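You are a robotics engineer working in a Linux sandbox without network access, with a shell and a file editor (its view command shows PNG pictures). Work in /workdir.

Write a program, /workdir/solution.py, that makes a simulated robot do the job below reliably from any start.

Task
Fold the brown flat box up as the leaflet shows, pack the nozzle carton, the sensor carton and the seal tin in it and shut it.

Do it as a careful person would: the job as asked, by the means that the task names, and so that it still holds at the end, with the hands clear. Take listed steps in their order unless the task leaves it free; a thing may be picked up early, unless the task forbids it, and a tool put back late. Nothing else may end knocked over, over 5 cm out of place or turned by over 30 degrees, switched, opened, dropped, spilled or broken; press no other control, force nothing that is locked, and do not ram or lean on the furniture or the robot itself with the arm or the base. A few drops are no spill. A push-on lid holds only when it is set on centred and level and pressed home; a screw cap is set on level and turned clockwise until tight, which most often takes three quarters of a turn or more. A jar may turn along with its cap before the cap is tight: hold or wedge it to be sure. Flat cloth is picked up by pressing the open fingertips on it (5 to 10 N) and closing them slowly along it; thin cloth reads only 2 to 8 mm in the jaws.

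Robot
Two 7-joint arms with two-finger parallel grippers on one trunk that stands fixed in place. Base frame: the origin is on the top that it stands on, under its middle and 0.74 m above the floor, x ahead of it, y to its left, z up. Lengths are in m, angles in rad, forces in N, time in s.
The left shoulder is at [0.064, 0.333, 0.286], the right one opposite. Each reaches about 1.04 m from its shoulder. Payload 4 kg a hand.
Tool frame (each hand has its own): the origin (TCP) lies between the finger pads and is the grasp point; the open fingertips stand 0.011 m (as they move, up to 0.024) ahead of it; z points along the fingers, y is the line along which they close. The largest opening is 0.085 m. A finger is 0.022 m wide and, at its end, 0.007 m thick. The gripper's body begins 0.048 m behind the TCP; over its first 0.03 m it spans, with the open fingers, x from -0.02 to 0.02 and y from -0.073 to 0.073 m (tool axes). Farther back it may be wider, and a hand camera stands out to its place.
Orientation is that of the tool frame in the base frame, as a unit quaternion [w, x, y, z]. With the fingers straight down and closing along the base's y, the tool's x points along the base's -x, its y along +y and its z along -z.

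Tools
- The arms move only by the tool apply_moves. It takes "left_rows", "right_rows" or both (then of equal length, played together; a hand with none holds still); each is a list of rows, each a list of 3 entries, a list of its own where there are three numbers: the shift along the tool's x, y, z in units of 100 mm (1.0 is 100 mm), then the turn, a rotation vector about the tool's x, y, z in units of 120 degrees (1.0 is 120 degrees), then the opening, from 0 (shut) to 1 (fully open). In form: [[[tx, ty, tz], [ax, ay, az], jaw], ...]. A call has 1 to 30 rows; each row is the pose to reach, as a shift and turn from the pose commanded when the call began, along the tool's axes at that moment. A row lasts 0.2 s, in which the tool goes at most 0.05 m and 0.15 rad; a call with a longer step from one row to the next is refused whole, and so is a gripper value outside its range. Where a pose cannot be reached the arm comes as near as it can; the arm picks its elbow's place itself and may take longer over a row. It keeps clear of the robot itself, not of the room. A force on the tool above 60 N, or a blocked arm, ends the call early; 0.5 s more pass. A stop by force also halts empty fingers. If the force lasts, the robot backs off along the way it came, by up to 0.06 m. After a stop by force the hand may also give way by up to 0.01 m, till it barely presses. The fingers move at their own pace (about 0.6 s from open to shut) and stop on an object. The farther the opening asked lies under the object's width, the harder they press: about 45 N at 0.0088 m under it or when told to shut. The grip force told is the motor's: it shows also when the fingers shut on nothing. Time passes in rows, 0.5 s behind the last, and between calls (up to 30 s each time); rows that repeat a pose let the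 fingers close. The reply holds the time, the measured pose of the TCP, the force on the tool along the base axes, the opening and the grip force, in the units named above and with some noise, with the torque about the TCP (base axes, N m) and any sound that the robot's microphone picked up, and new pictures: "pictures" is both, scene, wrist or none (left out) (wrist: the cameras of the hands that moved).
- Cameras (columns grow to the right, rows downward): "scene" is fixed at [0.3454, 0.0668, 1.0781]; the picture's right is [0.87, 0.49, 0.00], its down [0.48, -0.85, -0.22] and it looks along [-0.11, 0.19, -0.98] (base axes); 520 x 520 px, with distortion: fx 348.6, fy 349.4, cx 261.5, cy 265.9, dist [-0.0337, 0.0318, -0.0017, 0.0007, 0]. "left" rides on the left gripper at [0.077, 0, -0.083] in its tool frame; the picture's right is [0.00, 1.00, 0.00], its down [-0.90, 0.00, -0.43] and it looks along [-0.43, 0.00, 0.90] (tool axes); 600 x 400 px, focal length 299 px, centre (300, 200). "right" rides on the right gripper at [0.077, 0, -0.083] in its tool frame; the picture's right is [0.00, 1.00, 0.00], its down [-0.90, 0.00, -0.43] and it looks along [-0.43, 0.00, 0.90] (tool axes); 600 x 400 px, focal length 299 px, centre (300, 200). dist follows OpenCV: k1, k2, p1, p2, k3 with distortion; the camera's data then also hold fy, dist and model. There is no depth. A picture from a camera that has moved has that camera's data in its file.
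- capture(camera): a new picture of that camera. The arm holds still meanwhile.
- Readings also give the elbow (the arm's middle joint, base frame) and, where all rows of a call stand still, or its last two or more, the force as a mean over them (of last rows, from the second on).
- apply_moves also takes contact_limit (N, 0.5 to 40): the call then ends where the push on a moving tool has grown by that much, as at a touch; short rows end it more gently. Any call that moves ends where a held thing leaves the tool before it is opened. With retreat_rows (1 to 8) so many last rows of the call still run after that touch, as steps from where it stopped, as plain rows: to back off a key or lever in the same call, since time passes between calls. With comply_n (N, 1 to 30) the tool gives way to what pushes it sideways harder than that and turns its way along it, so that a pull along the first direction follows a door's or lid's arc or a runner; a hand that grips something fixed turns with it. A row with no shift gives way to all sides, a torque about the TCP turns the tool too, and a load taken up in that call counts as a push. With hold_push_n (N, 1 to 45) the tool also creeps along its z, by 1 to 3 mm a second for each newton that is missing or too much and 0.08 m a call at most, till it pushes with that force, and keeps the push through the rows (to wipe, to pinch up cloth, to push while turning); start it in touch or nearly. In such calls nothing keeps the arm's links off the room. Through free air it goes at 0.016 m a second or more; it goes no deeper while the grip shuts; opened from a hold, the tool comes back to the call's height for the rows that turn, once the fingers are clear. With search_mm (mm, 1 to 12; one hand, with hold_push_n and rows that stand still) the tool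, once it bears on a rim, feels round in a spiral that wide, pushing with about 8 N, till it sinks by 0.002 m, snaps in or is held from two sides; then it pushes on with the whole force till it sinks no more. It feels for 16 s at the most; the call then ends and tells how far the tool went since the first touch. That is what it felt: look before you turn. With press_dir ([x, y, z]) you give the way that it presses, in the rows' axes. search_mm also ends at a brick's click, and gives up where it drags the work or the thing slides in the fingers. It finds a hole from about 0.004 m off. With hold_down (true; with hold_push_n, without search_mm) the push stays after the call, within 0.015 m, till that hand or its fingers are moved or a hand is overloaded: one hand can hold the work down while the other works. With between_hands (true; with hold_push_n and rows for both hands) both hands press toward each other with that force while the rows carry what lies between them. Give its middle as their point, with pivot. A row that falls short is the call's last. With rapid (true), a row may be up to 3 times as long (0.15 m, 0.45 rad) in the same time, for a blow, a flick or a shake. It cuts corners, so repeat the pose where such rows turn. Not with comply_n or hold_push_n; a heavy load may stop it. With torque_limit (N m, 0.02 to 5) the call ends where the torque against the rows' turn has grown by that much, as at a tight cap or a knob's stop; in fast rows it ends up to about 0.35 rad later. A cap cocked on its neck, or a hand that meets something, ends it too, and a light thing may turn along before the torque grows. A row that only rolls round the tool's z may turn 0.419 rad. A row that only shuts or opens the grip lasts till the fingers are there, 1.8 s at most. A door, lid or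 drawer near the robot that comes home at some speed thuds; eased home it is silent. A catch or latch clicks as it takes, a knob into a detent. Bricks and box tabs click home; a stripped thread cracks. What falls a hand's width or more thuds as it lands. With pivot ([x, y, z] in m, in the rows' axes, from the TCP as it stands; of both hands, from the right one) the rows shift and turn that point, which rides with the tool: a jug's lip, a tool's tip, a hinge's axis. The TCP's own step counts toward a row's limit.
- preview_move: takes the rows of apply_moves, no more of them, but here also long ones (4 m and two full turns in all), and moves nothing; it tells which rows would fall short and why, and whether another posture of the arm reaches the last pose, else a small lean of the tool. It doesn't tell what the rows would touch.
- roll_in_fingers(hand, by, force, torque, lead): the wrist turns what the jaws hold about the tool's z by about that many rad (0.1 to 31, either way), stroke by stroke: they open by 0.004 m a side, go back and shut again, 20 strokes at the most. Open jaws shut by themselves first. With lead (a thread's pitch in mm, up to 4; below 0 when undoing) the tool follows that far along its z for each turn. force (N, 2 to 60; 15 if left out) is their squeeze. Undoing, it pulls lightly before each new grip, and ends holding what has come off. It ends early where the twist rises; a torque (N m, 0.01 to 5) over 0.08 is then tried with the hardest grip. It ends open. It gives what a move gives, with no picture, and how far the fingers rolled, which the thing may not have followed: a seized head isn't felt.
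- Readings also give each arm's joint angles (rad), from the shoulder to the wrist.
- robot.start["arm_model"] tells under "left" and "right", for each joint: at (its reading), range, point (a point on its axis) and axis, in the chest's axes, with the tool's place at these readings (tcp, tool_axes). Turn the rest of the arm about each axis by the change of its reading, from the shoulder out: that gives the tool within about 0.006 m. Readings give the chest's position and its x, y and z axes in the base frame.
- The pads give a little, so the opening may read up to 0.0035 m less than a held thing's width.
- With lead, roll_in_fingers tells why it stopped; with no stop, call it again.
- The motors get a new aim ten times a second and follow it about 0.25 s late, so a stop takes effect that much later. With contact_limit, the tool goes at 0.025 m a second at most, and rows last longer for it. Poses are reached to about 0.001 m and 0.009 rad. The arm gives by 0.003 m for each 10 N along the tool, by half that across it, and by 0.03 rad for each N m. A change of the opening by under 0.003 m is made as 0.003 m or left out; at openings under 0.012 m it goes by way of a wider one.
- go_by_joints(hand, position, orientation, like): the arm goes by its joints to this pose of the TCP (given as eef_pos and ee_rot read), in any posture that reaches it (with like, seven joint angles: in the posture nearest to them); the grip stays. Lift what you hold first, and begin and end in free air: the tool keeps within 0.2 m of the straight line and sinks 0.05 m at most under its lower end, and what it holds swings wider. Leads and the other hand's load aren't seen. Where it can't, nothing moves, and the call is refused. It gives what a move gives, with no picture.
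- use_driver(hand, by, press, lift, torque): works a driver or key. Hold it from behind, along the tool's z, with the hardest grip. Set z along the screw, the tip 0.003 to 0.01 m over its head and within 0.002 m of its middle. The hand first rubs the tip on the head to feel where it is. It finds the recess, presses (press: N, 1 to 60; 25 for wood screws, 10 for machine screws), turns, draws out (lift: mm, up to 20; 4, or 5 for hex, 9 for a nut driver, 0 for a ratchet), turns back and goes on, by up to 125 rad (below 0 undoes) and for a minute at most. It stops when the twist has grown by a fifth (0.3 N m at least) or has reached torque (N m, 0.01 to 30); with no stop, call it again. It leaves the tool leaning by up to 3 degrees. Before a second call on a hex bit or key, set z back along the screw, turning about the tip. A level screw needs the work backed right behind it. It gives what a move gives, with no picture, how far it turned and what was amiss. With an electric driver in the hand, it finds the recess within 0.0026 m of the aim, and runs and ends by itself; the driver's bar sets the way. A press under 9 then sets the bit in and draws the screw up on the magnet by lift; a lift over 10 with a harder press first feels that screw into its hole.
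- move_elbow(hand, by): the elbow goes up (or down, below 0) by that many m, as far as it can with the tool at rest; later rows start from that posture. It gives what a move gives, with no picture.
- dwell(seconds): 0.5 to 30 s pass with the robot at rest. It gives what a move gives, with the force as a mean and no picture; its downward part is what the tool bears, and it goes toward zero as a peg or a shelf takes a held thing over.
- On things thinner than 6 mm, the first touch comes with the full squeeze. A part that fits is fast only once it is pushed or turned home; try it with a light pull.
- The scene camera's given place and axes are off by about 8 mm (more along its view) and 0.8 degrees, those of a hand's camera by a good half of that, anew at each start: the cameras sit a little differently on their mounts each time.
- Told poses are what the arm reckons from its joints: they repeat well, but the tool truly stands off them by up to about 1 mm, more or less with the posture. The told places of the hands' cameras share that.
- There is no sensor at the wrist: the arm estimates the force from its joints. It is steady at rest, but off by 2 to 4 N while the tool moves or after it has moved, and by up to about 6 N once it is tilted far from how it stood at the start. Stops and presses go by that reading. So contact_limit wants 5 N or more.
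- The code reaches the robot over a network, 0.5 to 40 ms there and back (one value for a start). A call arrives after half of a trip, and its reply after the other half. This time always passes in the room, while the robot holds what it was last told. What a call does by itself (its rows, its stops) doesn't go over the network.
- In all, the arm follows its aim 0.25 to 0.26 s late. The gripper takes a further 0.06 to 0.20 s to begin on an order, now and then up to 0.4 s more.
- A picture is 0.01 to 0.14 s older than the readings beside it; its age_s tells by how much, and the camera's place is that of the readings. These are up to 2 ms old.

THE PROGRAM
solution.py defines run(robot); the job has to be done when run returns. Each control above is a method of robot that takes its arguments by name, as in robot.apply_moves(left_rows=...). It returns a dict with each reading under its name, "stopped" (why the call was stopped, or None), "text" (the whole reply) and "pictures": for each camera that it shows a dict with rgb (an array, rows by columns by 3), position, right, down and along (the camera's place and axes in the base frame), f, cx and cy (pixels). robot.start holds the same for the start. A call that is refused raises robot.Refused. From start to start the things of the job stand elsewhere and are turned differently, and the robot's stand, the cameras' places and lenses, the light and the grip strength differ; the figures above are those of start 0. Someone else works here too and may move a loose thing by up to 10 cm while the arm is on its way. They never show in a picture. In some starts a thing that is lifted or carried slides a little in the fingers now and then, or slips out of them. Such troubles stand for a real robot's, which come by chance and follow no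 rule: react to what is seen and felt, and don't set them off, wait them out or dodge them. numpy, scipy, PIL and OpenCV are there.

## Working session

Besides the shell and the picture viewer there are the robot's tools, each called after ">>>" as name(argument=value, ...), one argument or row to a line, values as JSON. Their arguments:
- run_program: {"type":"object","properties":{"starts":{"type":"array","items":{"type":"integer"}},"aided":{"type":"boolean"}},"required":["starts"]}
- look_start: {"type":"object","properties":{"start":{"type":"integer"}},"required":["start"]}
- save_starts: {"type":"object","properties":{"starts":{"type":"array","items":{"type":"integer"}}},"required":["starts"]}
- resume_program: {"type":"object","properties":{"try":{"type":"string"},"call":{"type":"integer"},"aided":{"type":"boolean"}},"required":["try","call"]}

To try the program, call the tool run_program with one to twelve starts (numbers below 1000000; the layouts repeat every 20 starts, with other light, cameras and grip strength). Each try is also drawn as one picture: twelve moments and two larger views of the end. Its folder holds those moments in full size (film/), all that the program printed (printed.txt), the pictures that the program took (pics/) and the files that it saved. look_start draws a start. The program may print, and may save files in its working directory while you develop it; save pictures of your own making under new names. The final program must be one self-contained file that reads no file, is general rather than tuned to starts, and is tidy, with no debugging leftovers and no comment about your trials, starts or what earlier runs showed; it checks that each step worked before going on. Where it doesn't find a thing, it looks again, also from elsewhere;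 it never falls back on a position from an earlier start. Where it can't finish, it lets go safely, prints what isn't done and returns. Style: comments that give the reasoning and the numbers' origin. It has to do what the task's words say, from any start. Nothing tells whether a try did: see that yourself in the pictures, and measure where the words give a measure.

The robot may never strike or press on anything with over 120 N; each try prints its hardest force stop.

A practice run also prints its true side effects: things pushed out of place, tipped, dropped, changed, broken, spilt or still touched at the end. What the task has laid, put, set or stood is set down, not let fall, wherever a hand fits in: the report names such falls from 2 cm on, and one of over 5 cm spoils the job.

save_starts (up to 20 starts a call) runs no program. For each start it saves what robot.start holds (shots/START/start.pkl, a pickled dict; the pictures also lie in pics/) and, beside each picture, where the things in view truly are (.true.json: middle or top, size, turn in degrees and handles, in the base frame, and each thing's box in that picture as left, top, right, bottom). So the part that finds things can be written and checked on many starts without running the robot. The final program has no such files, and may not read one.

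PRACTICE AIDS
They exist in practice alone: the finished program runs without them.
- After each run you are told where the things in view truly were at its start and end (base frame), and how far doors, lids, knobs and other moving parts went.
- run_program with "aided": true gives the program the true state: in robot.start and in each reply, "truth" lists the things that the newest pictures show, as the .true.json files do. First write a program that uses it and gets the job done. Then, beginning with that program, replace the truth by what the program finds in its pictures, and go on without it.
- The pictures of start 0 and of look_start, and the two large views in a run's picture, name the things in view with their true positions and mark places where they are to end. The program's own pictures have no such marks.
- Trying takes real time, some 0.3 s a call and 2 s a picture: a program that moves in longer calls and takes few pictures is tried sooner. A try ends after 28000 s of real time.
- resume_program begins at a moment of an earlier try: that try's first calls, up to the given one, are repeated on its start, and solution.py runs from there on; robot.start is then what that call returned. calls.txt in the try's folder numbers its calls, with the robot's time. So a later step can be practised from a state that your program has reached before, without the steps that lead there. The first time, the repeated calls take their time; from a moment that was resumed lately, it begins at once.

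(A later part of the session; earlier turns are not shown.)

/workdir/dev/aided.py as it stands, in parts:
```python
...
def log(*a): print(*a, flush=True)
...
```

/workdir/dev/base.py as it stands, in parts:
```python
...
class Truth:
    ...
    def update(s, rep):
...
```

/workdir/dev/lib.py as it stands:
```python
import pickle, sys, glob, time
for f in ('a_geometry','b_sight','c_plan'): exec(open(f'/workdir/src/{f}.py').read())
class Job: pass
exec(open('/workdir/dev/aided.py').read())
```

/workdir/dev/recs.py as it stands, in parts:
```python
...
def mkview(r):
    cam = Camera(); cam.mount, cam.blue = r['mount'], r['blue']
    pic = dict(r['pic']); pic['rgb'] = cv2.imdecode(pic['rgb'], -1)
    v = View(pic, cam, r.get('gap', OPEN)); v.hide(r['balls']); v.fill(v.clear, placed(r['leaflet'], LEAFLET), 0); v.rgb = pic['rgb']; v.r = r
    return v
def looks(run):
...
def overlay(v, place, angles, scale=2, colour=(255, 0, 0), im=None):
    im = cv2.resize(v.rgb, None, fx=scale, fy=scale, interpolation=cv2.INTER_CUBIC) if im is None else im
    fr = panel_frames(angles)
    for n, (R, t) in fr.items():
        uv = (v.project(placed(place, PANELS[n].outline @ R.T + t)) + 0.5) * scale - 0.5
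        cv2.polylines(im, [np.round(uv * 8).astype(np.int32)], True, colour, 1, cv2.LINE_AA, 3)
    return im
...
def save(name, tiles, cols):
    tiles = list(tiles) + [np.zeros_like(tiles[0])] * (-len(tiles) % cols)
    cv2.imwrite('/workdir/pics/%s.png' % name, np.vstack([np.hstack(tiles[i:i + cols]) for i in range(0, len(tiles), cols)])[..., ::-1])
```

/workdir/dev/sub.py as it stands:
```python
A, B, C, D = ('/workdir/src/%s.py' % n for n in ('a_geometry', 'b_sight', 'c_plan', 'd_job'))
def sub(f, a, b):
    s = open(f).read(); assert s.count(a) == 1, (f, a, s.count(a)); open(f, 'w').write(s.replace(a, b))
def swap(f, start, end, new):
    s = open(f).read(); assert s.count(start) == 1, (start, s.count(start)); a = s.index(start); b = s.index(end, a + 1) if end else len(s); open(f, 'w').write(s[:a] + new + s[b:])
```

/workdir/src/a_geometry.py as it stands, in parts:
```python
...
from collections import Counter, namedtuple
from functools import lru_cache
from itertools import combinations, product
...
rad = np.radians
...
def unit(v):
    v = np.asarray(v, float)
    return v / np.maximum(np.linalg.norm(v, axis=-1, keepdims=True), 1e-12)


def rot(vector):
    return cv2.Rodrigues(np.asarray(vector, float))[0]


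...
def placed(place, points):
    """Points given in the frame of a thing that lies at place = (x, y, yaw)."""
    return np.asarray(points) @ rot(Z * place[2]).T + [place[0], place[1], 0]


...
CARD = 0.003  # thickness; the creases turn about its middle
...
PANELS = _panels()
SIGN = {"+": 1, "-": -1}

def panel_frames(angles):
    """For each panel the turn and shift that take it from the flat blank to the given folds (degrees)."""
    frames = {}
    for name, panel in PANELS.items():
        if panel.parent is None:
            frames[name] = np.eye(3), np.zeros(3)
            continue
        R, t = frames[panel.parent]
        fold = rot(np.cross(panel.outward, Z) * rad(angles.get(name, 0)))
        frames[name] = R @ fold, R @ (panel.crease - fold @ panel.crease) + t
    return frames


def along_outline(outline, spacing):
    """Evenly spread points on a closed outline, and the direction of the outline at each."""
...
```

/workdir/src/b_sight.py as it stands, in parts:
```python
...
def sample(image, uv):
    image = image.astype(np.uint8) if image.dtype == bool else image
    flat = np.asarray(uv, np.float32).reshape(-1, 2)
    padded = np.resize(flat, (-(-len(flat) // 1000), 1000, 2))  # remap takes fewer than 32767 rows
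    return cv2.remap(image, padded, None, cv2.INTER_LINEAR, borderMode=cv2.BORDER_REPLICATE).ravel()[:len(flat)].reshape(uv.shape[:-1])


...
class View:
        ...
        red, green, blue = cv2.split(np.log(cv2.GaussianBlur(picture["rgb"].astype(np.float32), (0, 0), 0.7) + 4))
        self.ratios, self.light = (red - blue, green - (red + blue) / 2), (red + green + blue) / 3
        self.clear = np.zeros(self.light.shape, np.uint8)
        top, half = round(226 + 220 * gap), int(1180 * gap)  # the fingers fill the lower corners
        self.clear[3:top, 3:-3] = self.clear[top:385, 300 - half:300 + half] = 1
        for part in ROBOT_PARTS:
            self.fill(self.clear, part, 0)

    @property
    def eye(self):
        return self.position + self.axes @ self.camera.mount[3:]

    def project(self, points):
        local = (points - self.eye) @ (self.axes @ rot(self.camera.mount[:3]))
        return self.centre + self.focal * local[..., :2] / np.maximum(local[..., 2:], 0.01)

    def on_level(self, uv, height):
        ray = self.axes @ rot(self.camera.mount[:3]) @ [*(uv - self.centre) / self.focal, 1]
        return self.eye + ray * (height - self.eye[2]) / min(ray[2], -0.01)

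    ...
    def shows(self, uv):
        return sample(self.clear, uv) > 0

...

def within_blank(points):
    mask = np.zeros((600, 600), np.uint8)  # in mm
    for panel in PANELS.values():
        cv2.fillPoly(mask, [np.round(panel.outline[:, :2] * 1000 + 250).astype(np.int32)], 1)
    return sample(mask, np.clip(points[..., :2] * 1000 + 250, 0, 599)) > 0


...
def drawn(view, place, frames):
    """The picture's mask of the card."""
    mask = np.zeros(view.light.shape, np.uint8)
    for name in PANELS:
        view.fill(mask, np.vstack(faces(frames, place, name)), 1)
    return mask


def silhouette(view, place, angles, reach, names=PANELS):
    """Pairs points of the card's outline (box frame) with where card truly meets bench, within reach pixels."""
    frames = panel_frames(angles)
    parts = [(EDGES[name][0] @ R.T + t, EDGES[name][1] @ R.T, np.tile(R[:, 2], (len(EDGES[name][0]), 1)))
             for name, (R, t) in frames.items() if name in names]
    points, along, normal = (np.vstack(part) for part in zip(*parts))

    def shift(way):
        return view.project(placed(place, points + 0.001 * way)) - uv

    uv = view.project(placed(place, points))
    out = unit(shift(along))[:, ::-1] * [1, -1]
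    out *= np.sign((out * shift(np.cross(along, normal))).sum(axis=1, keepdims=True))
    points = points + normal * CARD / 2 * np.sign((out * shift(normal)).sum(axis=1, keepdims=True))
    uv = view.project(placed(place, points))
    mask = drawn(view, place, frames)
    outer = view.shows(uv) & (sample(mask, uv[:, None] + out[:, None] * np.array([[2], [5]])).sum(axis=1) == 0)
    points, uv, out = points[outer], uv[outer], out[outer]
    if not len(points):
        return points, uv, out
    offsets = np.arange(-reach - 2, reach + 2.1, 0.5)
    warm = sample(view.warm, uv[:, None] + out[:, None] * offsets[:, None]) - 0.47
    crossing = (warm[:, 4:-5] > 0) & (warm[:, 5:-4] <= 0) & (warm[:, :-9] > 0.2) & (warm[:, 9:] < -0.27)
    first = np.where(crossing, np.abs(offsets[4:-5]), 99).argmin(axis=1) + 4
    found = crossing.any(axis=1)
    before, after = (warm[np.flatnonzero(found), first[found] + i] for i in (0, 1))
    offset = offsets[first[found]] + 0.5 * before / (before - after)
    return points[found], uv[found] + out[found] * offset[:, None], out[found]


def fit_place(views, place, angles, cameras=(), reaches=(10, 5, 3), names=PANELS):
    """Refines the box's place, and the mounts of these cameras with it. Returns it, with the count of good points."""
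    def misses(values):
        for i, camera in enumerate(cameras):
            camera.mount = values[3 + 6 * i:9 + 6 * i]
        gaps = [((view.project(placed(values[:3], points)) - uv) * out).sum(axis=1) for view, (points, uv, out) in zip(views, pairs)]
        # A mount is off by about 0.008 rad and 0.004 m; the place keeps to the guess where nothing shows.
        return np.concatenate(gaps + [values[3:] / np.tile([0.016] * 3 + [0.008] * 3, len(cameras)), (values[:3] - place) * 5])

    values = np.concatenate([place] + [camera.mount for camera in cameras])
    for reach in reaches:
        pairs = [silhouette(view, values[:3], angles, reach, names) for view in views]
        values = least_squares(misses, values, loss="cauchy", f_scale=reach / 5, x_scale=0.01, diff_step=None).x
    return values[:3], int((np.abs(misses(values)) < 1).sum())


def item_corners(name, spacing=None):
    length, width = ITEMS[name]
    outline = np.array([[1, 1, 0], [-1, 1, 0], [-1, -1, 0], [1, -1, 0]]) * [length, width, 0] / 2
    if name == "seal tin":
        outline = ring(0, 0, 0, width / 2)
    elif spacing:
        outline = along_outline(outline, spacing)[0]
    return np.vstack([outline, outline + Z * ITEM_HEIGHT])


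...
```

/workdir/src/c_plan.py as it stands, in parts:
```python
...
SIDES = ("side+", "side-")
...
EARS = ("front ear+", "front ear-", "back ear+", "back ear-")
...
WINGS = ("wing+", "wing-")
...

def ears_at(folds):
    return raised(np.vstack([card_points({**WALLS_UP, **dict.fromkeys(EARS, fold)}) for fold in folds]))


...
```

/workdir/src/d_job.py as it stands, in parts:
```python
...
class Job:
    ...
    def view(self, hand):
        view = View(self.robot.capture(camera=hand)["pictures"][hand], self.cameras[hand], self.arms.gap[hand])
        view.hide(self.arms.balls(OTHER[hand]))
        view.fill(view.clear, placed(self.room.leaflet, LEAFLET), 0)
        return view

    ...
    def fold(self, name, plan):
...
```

```bash
cd /workdir; python3 - <<'EOF'
exec(open('/workdir/dev/sub.py').read())
swap(B, "def within_blank(points):", "def silhouette(", '''def _panel_map():
    numbers = np.full((600, 600), -1, np.int8)  # in mm
    for number, panel in enumerate(PANELS.values()):
        cv2.fillPoly(numbers, [np.round(panel.outline[:, :2] * 1000 + 250).astype(np.int32)], number)
    return numbers


PANEL_MAP = _panel_map()
EDGES = {name: along_outline(panel.outline, 0.005) for name, panel in PANELS.items()}


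def panel_at(points):
    """The number of the flat blank's panel at each point, or -1."""
    cells = np.clip(points[..., :2] * 1000 + 250.5, 0, 599).astype(int)
    return PANEL_MAP[cells[..., 1], cells[..., 0]]


def within_blank(points):
    return panel_at(points) >= 0


def _cut_edges():
    """Points on the cut edges, on the card's two faces by turns; the edge's direction there; and its panel's number."""
    parts = []
    for number, (points, along) in enumerate(EDGES.values()):
        cut = ~within_blank(points + 0.001 * np.cross(along, Z))
        points = points + np.resize([1, -1], (len(points), 1)) * Z * CARD / 2
        parts.append((points[cut], along[cut], np.full(cut.sum(), number)))
    return [np.concatenate(part) for part in zip(*parts)]


CUT, CUT_ALONG, CUT_PANEL = _cut_edges()
SLABS = np.array([[corner + Z * face * CARD / 2 for corner in np.resize(panel.outline, (12, 3)) for face in (1, -1)]
                  for panel in PANELS.values()])


class Model:
    """The box as it would stand at this place with these folds."""

    def __init__(self, place, angles):
        R, t = (np.array(part) for part in zip(*panel_frames(angles).values()))
        self.R, self.t = rot(Z * place[2]) @ R, placed(place, t)
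        self.slabs = SLABS @ self.R.transpose(0, 2, 1) + self.t[:, None]
        # No card goes through the bench, nor the inner wall through the front wall.
        self.possible = self.slabs[..., 2].min() > -0.004 and angles.get("top", 0) + angles.get("inner", 0) < 184

    def mask(self, view):
        mask = np.zeros(view.light.shape, np.uint8)
        for corners in np.round(view.project(self.slabs) * 8).astype(np.int32):
            cv2.fillConvexPoly(mask, cv2.convexHull(corners), 1, shift=3)
        return mask

    def overlap(self, view):
        """The pixels of card that it covers, less those of bench."""
        mask = self.mask(view)
        return cv2.mean(view.cardness, mask)[0] * cv2.countNonZero(mask)

    def misfit(self, views):
        """The share of it where the bench shows instead."""
        masks = [(self.mask(view) & view.clear) > 0 for view in views]
        return sum(view.bench[mask].sum() for view, mask in zip(views, masks)) / (sum(mask.sum() for mask in masks) + 1)

    def edge_evidence(self, view):
        """The log odds, summed over the pixels of the cut edges in sight, that there is an edge.

        Across one, the log of the light changes by about 0.1 a pixel; on plain card by 0.015."""
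        points, along = (np.einsum("nij,nj->ni", self.R[CUT_PANEL], v) for v in (CUT, CUT_ALONG))
        points += self.t[CUT_PANEL]
        start, end = (points - self.t[:, None]) @ self.R, (view.eye - self.t)[:, None] @ self.R
        share = (CARD / 2 - start[..., 2]) / (end[..., 2] - start[..., 2])
        behind = (share > 0) & (share < 1) & (panel_at(start + share[..., None] * (end - start)) == np.arange(len(PANELS))[:, None])
        uv = view.project(points)
        way = view.project(points + 0.005 * along) - uv
        (dx, dy), (xx, xy, yy) = unit(way).T, (sample(image, uv) for image in view.slopes)
        odds = np.clip(0.9 * np.log((xx * dy ** 2 - 2 * xy * dx * dy + yy * dx ** 2 + 1e-6) / 0.045 ** 2), -2, 2.5)
        return (odds * np.linalg.norm(way, axis=1)) @ (view.shows(uv) & ~behind.any(axis=0))

    def likeness(self, views):
        return sum(0.35 * self.overlap(view) + self.edge_evidence(view) for view in views) if self.possible else -np.inf


''')
sub(B, "    mask = drawn(view, place, frames)\n", "    mask = Model(place, angles).mask(view)\n")
sub(B, "def silhouette(view, place, angles, reach, names=PANELS):", "def silhouette(view, place, angles, reach):")
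sub(B, """    frames = panel_frames(angles)
    parts = [(EDGES""", """    parts = [(EDGES""")
sub(B, "for name, (R, t) in frames.items() if name in names]", "for name, (R, t) in panel_frames(angles).items()]")
sub(B, "reaches=(10, 5, 3), names=PANELS):", "reaches=(10, 5, 3)):")
sub(B, "silhouette(view, values[:3], angles, reach, names)", "silhouette(view, values[:3], angles, reach)")
sub(B, "def item_corners(name, spacing=None):", '''def measure_fold(views, place, angles, name, doubt):
    """The panel's likeliest fold. One far from the present fold has to look better by the doubt."""
    def worth(fold):
        return Model(place, {**angles, name: fold}).likeness(views) - doubt * min(abs(fold - angles[name]) / 15, 1)

    best = max([angles[name], *(range(-60, 141, 5) if "ear" in name else range(0, 116, 5))], key=worth)
    return float(max(best + np.array([0, -1, 1, -2, 2]), key=worth))


def measure_box(views, place, guesses, moving):
    """Where the box lies and how it is folded. The guesses differ in the moving panels, which may stand anyhow.

    The overlap draws the model onto the box from as far as 0.1 m; the edges then tell the folds to about 2 degrees."""
    fits = []
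    for guess in guesses:
        at, angles = place, dict(guess)
        for _ in range(3):
            at = minimize(lambda p: -sum(Model(p, angles).overlap(view) for view in views), at, method="Nelder-Mead",
                          options={"initial_simplex": at + np.vstack([np.zeros(3), np.diag([0.01, 0.01, 0.06])]),
                                   "xatol": 0.002, "fatol": 50}).x
            before = dict(angles)
            for name in moving:
                angles[name] = measure_fold(views, at, angles, name, 10)
            if all(abs(angles[name] - before[name]) < 8 for name in moving):
                break
        at = fit_place(views, at, angles)[0]
        fits.append((Model(at, angles).likeness(views), at, angles))
    _, place, angles = max(fits, key=lambda fit: fit[0])
    for name in list(PANELS)[1:]:
        angles[name] = measure_fold(views, place, angles, name, 10 if name in moving else 40)
    return fit_place(views, place, angles, reaches=(4, 3))[0], angles


def item_corners(name, spacing=None):''')
sub(B, """    @property
    def warm(self):""", """    @cached_property
    def warm(self):""")
sub(B, """    @property
    def green(self):""", """    @cached_property
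    def green(self):""")
sub(B, """    @property
    def bench(self):""", """    @cached_property
    def bench(self):""")
sub(B, """    @property
    def card(self):
        return (np.abs(self.warm - 0.92) < 0.22) & (np.abs(self.green - 0.04) < 0.06)
""", """    @cached_property
    def card(self):
        return (np.abs(self.warm - 0.92) < 0.22) & (np.abs(self.green - 0.04) < 0.06)

    @cached_property
    def cardness(self):
        return np.select([self.clear == 0, self.card, self.bench], [0, 1, -1], -0.3).astype(np.float32)

    @cached_property
    def slopes(self):
        \"\"\"The products xx, xy and yy of the slopes of light and warmth.\"\"\"
        x, y = (np.array([cv2.Sobel(image, -1, *order, scale=1 / 8) for image in (self.light, 0.3 * self.warm)])
                for order in ((1, 0), (0, 1)))
        return [cv2.GaussianBlur((a * b).sum(axis=0), (0, 0), 0.5) for a, b in ((x, x), (x, y), (y, y))]
""")
sub(A, "from functools import lru_cache", "from functools import cached_property, lru_cache")
sub(A, """        fold = rot(np.cross(panel.outward, Z) * rad(angles.get(name, 0)))""", """        fold = rot(AXES[name] * rad(angles.get(name, 0)))""")
sub(A, """SIGN = {"+": 1, "-": -1}""", """AXES = {name: np.cross(panel.outward, Z) for name, panel in PANELS.items()}
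SIGN = {"+": 1, "-": -1}""")
sub(C, """

def ears_at(folds):""", """

def outcome(name):
    \"\"\"Where a step leaves the panels that it moves, if it works.\"\"\"
    if name in SIDES:
        return {name: 84, "front ear" + name[-1]: -40, "back ear" + name[-1]: -40}
    if name in EARS + WINGS:
        return {name: 94}
    return {"front": {"front": 23}, "inner": {"front": 90, "top": 75, "inner": 104}, "flap": {"flap": 63}, "back": {"back": 22},
            "seat": {"front": 90, "top": 81, "inner": 98}, "lid": {"back": 88, "lid": 92, "flap": 88}}.get(name, {})


def ears_at(folds):""")
EOF
python3 --version
cat > dev/m5.py <<'EOF'
exec(open('/workdir/dev/recs.py').read())
part, parts = int(sys.argv[1]), int(sys.argv[2]); pat = sys.argv[3] if len(sys.argv) > 3 else '063_*'
np.random.seed(0); t0 = time.time(); cnt = 0; PE = []; MF = []
for run in sorted(glob.glob('/workdir/runs/' + pat))[part::parts]:
    angles = dict.fromkeys(PANELS, 0.0); L = looks(run); angles.update(L[0]['before'])
    for l in L:
        views = [mkview(r) for r in l['recs']]; after = outcome(l['moving'][0]) if l['moving'] else {}
        guesses = [angles] + [{**angles, **after}] * bool(after) + [{**angles, **{k: (angles[k] + v) / 2 for k, v in after.items()}}] * (l['moving'] in (['inner'], ['lid']))
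        place, angles = measure_box(views, l['guess'] + np.random.randn(3) * [0.002, 0.002, 0.01], guesses, list(after)); cnt += 1
        d = (place - l['place']) * [1000, 1000, 57.3]; PE.append(np.abs(d)); mf = Model(place, angles).misfit(views); MF.append(mf)
        wrong = {k: (round(angles[k]), round(v)) for k, v in l['angles'].items() if abs(angles[k] - v) > (9 if k in ('top', 'inner') else 5)}
        if wrong or np.abs(d).max() > 2.2 or mf > 0.03: print(run[-7:], l['n'], l['moving'], d.round(1), 'mf %.3f' % mf, wrong, flush=True)
print('s/look', (time.time() - t0) / cnt, np.percentile(PE, [50, 95, 100], axis=0).round(1).tolist(), np.percentile(MF, [50, 95, 100]).round(3))
EOF
export OMP_NUM_THREADS=1; python3 dev/m5.py 0 2 > /tmp/a.txt 2>&1 & python3 dev/m5.py 1 2 > /tmp/b.txt 2>&1; wait; cat /tmp/a.txt /tmp/b.txt | cut -c1-200 | head -120
```

```text
Python 3.13.15
start10 378 ['inner'] [3.  0.2 0.4] mf 0.000 {'top': (111, 74), 'inner': (61, 105)}
start10 388 ['seat'] [2.7 0.  0.4] mf 0.000 {'top': (110, 81), 'inner': (61, 98)}
start10 409 ['flap'] [ 2.2 -3.4  0.3] mf 0.002 {'top': (110, 81), 'inner': (65, 98)}
start10 436 ['wing-'] [ 2.8 -4.7  0.4] mf 0.003 {'front': (96, 90), 'top': (110, 81), 'inner': (65, 98), 'wing+': (8, 0), 'back ear-': (88, 93)}
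start10 458 ['wing-'] [ 2.9 -6.4  0.3] mf 0.004 {'front': (98, 90), 'top': (111, 81), 'inner': (65, 98), 'flap': (56, 64), 'back ear+': (76, 83), 'wing+': (8, 0), 'back ear-': (86, 93)}
start10 484 ['wing+'] [ 2.3 -5.2  0.2] mf 0.004 {'front': (96, 90), 'top': (112, 81), 'inner': (65, 98), 'flap': (55, 64), 'back ear+': (76, 83), 'back ear-': (86, 93)}
start10 515 ['wing+'] [ 2.4 -6.8  0.1] mf 0.003 {'front': (97, 90), 'top': (112, 81), 'inner': (65, 98), 'flap': (54, 63), 'back ear+': (75, 83), 'back ear-': (86, 93), 'wing-': (-4, 2)}
start10 541 ['wing-'] [ 3.1 -7.6  0.2] mf 0.003 {'front': (99, 90), 'top': (112, 81), 'inner': (70, 98), 'flap': (51, 63), 'back ear+': (75, 83), 'back ear-': (85, 93)}
start10 557 ['nozzle carton'] [ 4.3 -7.9  0. ] mf 0.003 {'front': (99, 90), 'top': (112, 81), 'inner': (70, 98), 'flap': (48, 63), 'back ear+': (73, 83), 'wing+': (100, 94), 'back ear-': (84, 93), 'wi
start10 593 ['nozzle carton'] [ 3.1 -8.7  0.2] mf 0.008 {'front': (100, 90), 'top': (107, 81), 'inner': (70, 98), 'flap': (48, 63), 'back ear+': (71, 83), 'back ear-': (83, 93)}
start10 614 ['sensor carton'] [ 2.8 -9.5  0.2] mf 0.009 {'front': (101, 90), 'top': (107, 81), 'inner': (70, 98), 'flap': (46, 63), 'back ear+': (71, 83), 'back ear-': (82, 93)}
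start10 638 ['seal tin'] [ 2.5 -9.6  0.2] mf 0.008 {'front': (101, 90), 'top': (107, 81), 'inner': (1, 98), 'flap': (45, 63), 'back ear+': (71, 83), 'front ear-': (96, 90), 'back ear-': (82, 93)}
start10 656 ['back'] [ 1.7 -7.4 -0.2] mf 0.007 {'front': (98, 90), 'top': (107, 81), 'inner': (1, 98), 'flap': (43, 54), 'back ear+': (72, 83), 'back ear-': (85, 93)}
start10 680 ['lid'] [ 2.3 -1.7 -0. ] mf 0.003 {'front': (102, 90), 'top': (12, 81), 'inner': (1, 98), 'flap': (53, 88), 'front ear+': (97, 90), 'back ear+': (80, 89), 'wing+': (104, 94), 'back ear-': 
start12 188 ['front ear-'] [ 0.7  1.7 -0. ] mf 0.003 {'wing-': (9, 0)}
start12 215 ['back ear-'] [0.5 2.  0. ] mf 0.002 {'wing-': (9, 0)}
start12 247 ['back ear+'] [ 0.2  1.8 -0. ] mf 0.002 {'wing-': (7, 0)}
start12 274 ['front ear+'] [ 0.3  1.7 -0. ] mf 0.002 {'wing-': (7, 0)}
start12 297 ['front'] [ 0.1  2.2 -0.1] mf 0.002 {'wing-': (6, 0)}
start12 324 ['inner'] [ 0.5  1.6 -0. ] mf 0.001 {'top': (114, 75), 'inner': (64, 104), 'front ear+': (78, 90), 'front ear-': (79, 90), 'wing-': (6, 0)}
start12 335 ['seat'] [1.3 1.4 0.1] mf 0.001 {'top': (116, 81), 'inner': (65, 98), 'front ear+': (80, 90), 'front ear-': (82, 90), 'wing-': (6, 0)}
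start12 351 [] [-0.   1.4 -0. ] mf 0.007 {'front': (39, 90), 'top': (-2, 81), 'inner': (2, 98), 'front ear+': (78, 90), 'front ear-': (-60, 90), 'wing-': (6, 0)}
start12 376 ['wing-'] [-0.3  1.2  0. ] mf 0.013 {'front': (36, 90), 'top': (-2, 81), 'inner': (2, 98), 'front ear+': (78, 90), 'front ear-': (78, 90)}
start12 401 ['wing+'] [-0.4  1.2  0. ] mf 0.008 {'front': (40, 90), 'top': (-1, 81), 'inner': (2, 98), 'front ear+': (76, 90), 'front ear-': (-62, 90)}
start12 421 ['wing+'] [-0.4  1.   0.1] mf 0.009 {'front': (39, 90), 'top': (-1, 81), 'inner': (2, 98), 'front ear+': (77, 90), 'wing+': (23, 18), 'front ear-': (-62, 90), 'wing-': (90, 95)}
start12 441 ['wing+'] [-0.7  0.9  0.2] mf 0.010 {'front': (39, 90), 'top': (-1, 81), 'inner': (2, 98), 'front ear+': (77, 90), 'front ear-': (-61, 90), 'wing-': (90, 95)}
start12 467 ['flap'] [-0.2  1.4  0.2] mf 0.008 {'front': (40, 90), 'top': (-1, 81), 'inner': (2, 98), 'front ear+': (77, 90), 'front ear-': (-60, 90), 'wing-': (90, 95)}
start12 496 ['nozzle carton'] [-0.5  1.8 -0. ] mf 0.012 {'front': (42, 90), 'top': (-1, 81), 'inner': (2, 98), 'front ear+': (77, 90), 'front ear-': (-59, 90)}
start12 521 ['sensor carton'] [-0.4  2.  -0. ] mf 0.012 {'front': (42, 90), 'top': (-1, 81), 'inner': (2, 98), 'front ear+': (78, 90), 'front ear-': (-59, 90)}
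start12 543 ['seal tin'] [-0.5  1.8 -0.1] mf 0.012 {'front': (42, 90), 'top': (-1, 81), 'inner': (2, 98), 'front ear+': (78, 90), 'front ear-': (-59, 90)}
start12 561 ['back'] [ 0.6  0.2 -0.2] mf 0.012 {'front': (42, 90), 'top': (0, 81), 'inner': (2, 98), 'flap': (59, 53), 'front ear+': (80, 90), 'front ear-': (-55, 90), 'back ear-': (103, 93)}
start12 580 [] [ 0.7  0.1 -0.3] mf 0.013 {'front': (102, 90), 'top': (0, 81), 'inner': (2, 98), 'front ear+': (135, 90), 'back ear+': (100, 95), 'back ear-': (102, 93)}
start12 605 ['lid'] [-0.6  0.4 -0.5] mf 0.004 {'front': (112, 90), 'top': (0, 81), 'inner': (2, 98), 'flap': (54, 87), 'back ear+': (100, 92), 'wing+': (69, 96), 'back ear-': (102, 92)}
_start3 317 ['front'] [ 0.5 -0.7 -0. ] mf 0.002 {'wing-': (10, 0)}
_start3 341 ['inner'] [ 0.2  0.2 -0.1] mf 0.001 {'top': (114, 74), 'inner': (51, 104), 'wing-': (10, 0)}
_start3 360 ['seat'] [-0.8  0.5  0.1] mf 0.000 {'top': (116, 81), 'inner': (66, 98)}
_start3 380 ['flap'] [-1.2  1.   0.2] mf 0.001 {'top': (117, 81), 'inner': (66, 98)}
_start3 406 ['wing+'] [-0.3  0.6  0. ] mf 0.001 {'top': (117, 81), 'inner': (66, 98), 'front ear-': (95, 90), 'wing-': (10, 0)}
_start3 427 ['wing+'] [-0.1  0.4  0.1] mf 0.001 {'top': (117, 81), 'inner': (66, 98), 'front ear-': (95, 90), 'wing-': (11, 0)}
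_start3 449 ['wing+'] [-0.1  0.3 -0.1] mf 0.001 {'top': (117, 81), 'inner': (66, 98), 'front ear-': (95, 90), 'wing-': (11, 0)}
_start3 472 ['wing+'] [ 0.1  0.7 -0.1] mf 0.001 {'top': (117, 81), 'inner': (66, 98), 'front ear-': (95, 90), 'wing-': (11, 0)}
_start3 489 [] [0.  2.9 0. ] mf 0.001 {'top': (111, 81), 'inner': (66, 98), 'wing-': (10, 0)}
_start3 523 ['wing-'] [ 0.1  3.5 -0. ] mf 0.001 {'top': (111, 81), 'inner': (66, 98)}
_start3 542 ['nozzle carton'] [0.9 3.5 0.2] mf 0.001 {'front': (95, 90), 'top': (109, 81), 'inner': (66, 98)}
_start3 572 ['nozzle carton'] [0.8 3.8 0.2] mf 0.008 {'front': (96, 90), 'top': (108, 81), 'inner': (66, 98), 'flap': (58, 63), 'back ear+': (88, 93)}
_start3 600 ['sensor carton'] [0.5 4.2 0.2] mf 0.007 {'front': (96, 90), 'top': (108, 81), 'inner': (66, 98), 'flap': (58, 63), 'back ear+': (88, 93)}
_start3 617 ['seal tin'] [0.9 4.4 0.2] mf 0.008 {'front': (96, 90), 'top': (45, 81), 'inner': (66, 98), 'flap': (57, 63), 'back ear+': (87, 93)}
_start3 634 ['back'] [1.1 7.1 0.3] mf 0.008 {'front': (98, 90), 'top': (110, 81), 'inner': (5, 98), 'back ear+': (87, 93), 'front ear-': (100, 90), 'back ear-': (89, 97)}
_start3 649 [] [-0.5  7.1  0.1] mf 0.006 {'front': (99, 90), 'top': (110, 81), 'inner': (5, 98), 'flap': (42, 53), 'front ear+': (142, 90), 'back ear+': (86, 93), 'front ear-': (105, 90), 'back ear-':
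_start3 673 ['lid'] [-5.6 10.2 -1.2] mf 0.020 {'front': (101, 90), 'top': (107, 81), 'inner': (5, 98), 'back': (-3, 48), 'lid': (92, 40), 'flap': (64, 55), 'front ear+': (141, 90), 'back ear+': (81, 9
_start3 697 ['lid'] [-1.6 -1.1 -0.2] mf 0.007 {'top': (35, 81), 'inner': (5, 98), 'flap': (56, 87), 'front ear+': (141, 90), 'back ear+': (83, 90), 'wing+': (72, 94), 'front ear-': (101, 90), 'back ea
_start5 276 ['upright-'] [ 0.5  0.1 -0. ] mf 0.002 {'wing-': (17, 1)}
_start5 309 ['front ear-'] [ 0.7 -0.9  0.1] mf 0.003 {'wing-': (15, 1)}
_start5 339 ['back ear-'] [ 0.5 -0.4 -0. ] mf 0.003 {'wing-': (15, 1)}
_start5 360 [] [ 0.7 -0.8  0. ] mf 0.002 {'wing-': (15, 1)}
_start5 388 ['front ear+'] [-0.  -1.1  0. ] mf 0.002 {'wing-': (15, 1)}
_start5 820 ['lid'] [ 0.9 -1.7  0.2] mf 0.000 {'flap': (54, 88), 'back ear+': (84, 91), 'wing+': (68, 94), 'back ear-': (84, 91), 'wing-': (104, 94)}
_start7 254 ['front ear-'] [-0.8  0.7 -0. ] mf 0.002 {'wing-': (8, 0)}
_start7 409 ['inner'] [-0.3  1.1  0.1] mf 0.002 {'top': (113, 75), 'inner': (65, 104), 'front ear+': (80, 90), 'front ear-': (82, 90)}
_start7 418 ['seat'] [-0.5  1.8  0.2] mf 0.001 {'top': (113, 81), 'inner': (65, 98), 'front ear+': (80, 90), 'front ear-': (82, 90)}
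_start7 434 [] [-1.4  1.   0. ] mf 0.001 {'top': (114, 81), 'inner': (65, 98), 'front ear+': (80, 90), 'front ear-': (81, 90)}
_start7 458 ['flap'] [-0.1  0.3  0.1] mf 0.002 {'top': (116, 81), 'inner': (65, 98), 'front ear+': (80, 90), 'front ear-': (81, 90)}
_start7 475 [] [-1.4  1.7  0.1] mf 0.001 {'top': (116, 81), 'inner': (65, 98), 'wing-': (8, 0)}
_start7 498 ['wing+'] [-1.4  2.4  0. ] mf 0.001 {'top': (116, 81), 'inner': (62, 98), 'wing-': (12, 0)}
_start7 519 ['wing+'] [-1.4  2.8 -0. ] mf 0.001 {'top': (116, 81), 'inner': (62, 98), 'wing-': (13, 0)}
_start7 546 ['wing+'] [-0.1  1.6 -0.2] mf 0.003 {'top': (116, 81), 'inner': (62, 98), 'front ear+': (98, 90)}
_start7 564 [] [-0.5  4.6 -0.1] mf 0.003 {'front': (95, 90), 'top': (111, 81), 'inner': (62, 98)}
_start7 593 ['wing-'] [ 1.   2.9 -0.1] mf 0.002 {'front': (95, 90), 'top': (111, 81), 'inner': (62, 98), 'flap': (54, 62), 'back ear-': (89, 94)}
_start7 615 ['nozzle carton'] [0.8 3.7 0. ] mf 0.002 {'front': (96, 90), 'top': (111, 81), 'inner': (62, 98), 'flap': (54, 62), 'back ear+': (83, 88), 'back ear-': (88, 94)}
_start7 640 ['nozzle carton'] [0.9 3.7 0.1] mf 0.002 {'front': (96, 90), 'top': (111, 81), 'inner': (62, 98), 'flap': (52, 62), 'back ear+': (83, 88), 'back ear-': (88, 94)}
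_start7 665 ['nozzle carton'] [1.2 4.3 0.1] mf 0.003 {'front': (97, 90), 'top': (111, 81), 'inner': (62, 98), 'flap': (52, 62), 'back ear+': (82, 88), 'back ear-': (87, 94)}
_start7 691 ['nozzle carton'] [1.3 4.8 0.1] mf 0.004 {'front': (97, 90), 'top': (111, 81), 'inner': (62, 98), 'flap': (51, 62), 'back ear+': (81, 88), 'back ear-': (86, 94)}
_start7 717 ['nozzle carton'] [1.4 4.8 0.1] mf 0.003 {'front': (97, 90), 'top': (111, 81), 'inner': (62, 98), 'flap': (51, 62), 'back ear+': (81, 88), 'back ear-': (86, 94)}
_start7 743 ['nozzle carton'] [1.4 5.3 0.1] mf 0.003 {'front': (98, 90), 'top': (111, 81), 'inner': (62, 98), 'flap': (50, 62), 'back ear+': (81, 88), 'back ear-': (86, 94)}
s/look 1.37171710729599 [[0.6, 1.1, 0.1], [2.8, 7.2, 0.3], [5.6, 10.2, 1.2]] [0.002 0.01  0.02 ]
start11 263 ['side-'] [1.5 0.4 0.1] mf 0.000 {'front ear-': (-44, 0)}
start11 592 ['flap'] [2.2 1.5 0.2] mf 0.001 {'flap': (68, 0)}
start11 618 ['flap'] [1.8 1.4 0.1] mf 0.000 {'flap': (69, 63)}
start11 643 ['wing+'] [2.5 1.5 0.2] mf 0.001 {'flap': (70, 63)}
start17 115 [] [-0.4  1.1 -0. ] mf 0.003 {'wing-': (15, 0)}
start17 139 ['side+'] [-1.   0.6  0.1] mf 0.003 {'wing-': (19, 0)}
start17 164 ['side+'] [ 0.1  0.7 -0.1] mf 0.003 {'wing-': (19, 0)}
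start17 195 ['front ear-'] [-0.7  0.7  0. ] mf 0.002 {'wing-': (18, 0)}
start17 220 ['front ear+'] [ 0.4  1.2 -0. ] mf 0.002 {'wing-': (9, 0)}
start17 241 ['back ear+'] [-0.6  1.   0. ] mf 0.003 {'wing-': (16, 0)}
start17 257 [] [-0.6  0.7 -0. ] mf 0.002 {'wing-': (14, 0)}
start17 289 ['back ear-'] [-0.5  0.6 -0. ] mf 0.002 {'wing-': (13, 0)}
start17 416 [] [-0.4  0.2  0.1] mf 0.001 {'wing-': (10, 0)}
_start4 73 [] [0.3 0.4 0. ] mf 0.001 {'wing-': (9, 0)}
_start4 146 ['side+'] [-0.2  0.5  0.1] mf 0.002 {'wing-': (6, 0)}
_start6 101 [] [-0.8  1.4  0. ] mf 0.002 {'wing-': (9, 0)}
_start6 122 ['side+'] [-1.1  1.5  0. ] mf 0.002 {'wing-': (10, 0)}
_start6 142 ['side+'] [-0.6  1.6 -0.1] mf 0.002 {'wing-': (10, 0)}
_start6 165 ['side+'] [-1.   1.7 -0. ] mf 0.002 {'wing-': (9, 0)}
_start6 185 ['side+'] [-0.2  1.8 -0.1] mf 0.002 {'wing-': (9, 0)}
_start6 212 ['side+'] [-0.7  1.8 -0. ] mf 0.002 {'wing-': (9, 0)}
_start6 238 ['side+'] [-0.6  1.6 -0. ] mf 0.002 {'wing-': (9, 0)}
_start8 261 ['side+'] [1.8 0.5 0.1] mf 0.002 {'wing-': (7, 0)}
_start8 370 [] [ 2.3 -0.3 -0.1] mf 0.002 {}
_start8 508 ['inner'] [ 2.5  0.2 -0.1] mf 0.001 {'top': (42, 75), 'front ear+': (81, 90), 'front ear-': (81, 90)}
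_start8 524 ['seat'] [2.3 0.6 0. ] mf 0.002 {'front ear+': (82, 90), 'front ear-': (82, 90)}
_start8 539 [] [2.2 0.9 0. ] mf 0.001 {'front ear+': (80, 90), 'front ear-': (82, 90)}
_start8 565 ['wing-'] [1.8 1.7 0.4] mf 0.001 {'front ear+': (81, 90), 'front ear-': (82, 90)}
_start8 590 ['wing-'] [1.8 2.3 0.1] mf 0.001 {'front ear+': (82, 90), 'front ear-': (83, 90)}
_start8 620 ['wing+'] [2.2 2.5 0.2] mf 0.002 {'front ear+': (82, 90), 'wing+': (30, 15), 'front ear-': (83, 90)}
_start8 648 ['wing+'] [2.4 3.4 0.3] mf 0.002 {'front ear+': (83, 90), 'front ear-': (84, 90)}
_start8 676 ['flap'] [2.9 4.5 0.1] mf 0.002 {'front': (95, 90), 'flap': (57, 65), 'back ear-': (88, 93)}
_start8 690 [] [1.7 5.2 0.1] mf 0.002 {'front': (96, 90), 'flap': (58, 65), 'back ear-': (87, 93)}
_start8 698 ['nozzle carton'] [1.7 6.3 0.2] mf 0.003 {'front': (97, 90), 'flap': (58, 65), 'back ear+': (87, 93), 'back ear-': (85, 93)}
_start8 712 ['nozzle carton'] [2.1 7.  0.2] mf 0.004 {'front': (98, 90), 'flap': (57, 65), 'back ear+': (86, 93), 'back ear-': (85, 93)}
_start8 727 ['nozzle carton'] [2.  7.9 0.2] mf 0.004 {'front': (99, 90), 'flap': (56, 65), 'back ear+': (85, 93), 'back ear-': (84, 93)}
_start8 739 ['nozzle carton'] [1.8 8.2 0.3] mf 0.004 {'front': (100, 90), 'flap': (56, 65), 'back ear+': (85, 93), 'front ear-': (95, 90), 'back ear-': (84, 93)}
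_start8 751 ['nozzle carton'] [1.9 9.4 0.2] mf 0.006 {'front': (100, 90), 'flap': (55, 65), 'back ear+': (83, 93), 'front ear-': (95, 90), 'back ear-': (82, 93)}
_start8 765 ['nozzle carton'] [ 2.2 10.5  0.2] mf 0.005 {'front': (101, 90), 'top': (71, 81), 'flap': (50, 65), 'front ear+': (95, 90), 'back ear+': (83, 93), 'front ear-': (100, 90), 'back ear-': (81
s/look 1.346948756580859 [[1.1, 0.5, 0.1], [2.3, 5.7, 0.3], [2.9, 10.5, 0.4]] [0.001 0.003 0.006]
```

```bash
cd /workdir; cat > dev/m6.py <<'EOF'
exec(open('/workdir/dev/recs.py').read())
tiles = []
for a in sys.argv[1:]:
    run, n = a.split(':'); l = [l for l in looks('/workdir/runs/' + run) if l['n'] == int(n)][0]
    for r in l['recs']:
        v = mkview(r); im = overlay(v, l['place'], l['angles'], 1); im[v.clear == 0] //= 2; im[v.clear == 0, 0] += 40; tiles.append(im)
save('m6', tiles, 2 if len(tiles) < 5 else 3 if len(tiles) < 7 else 4)
EOF
python3 dev/m6.py 063_start12:351 063_start3:673 063_start11:263 063_start11:592 063_start8:508 063_start8:765
```

```text
(no output)
```

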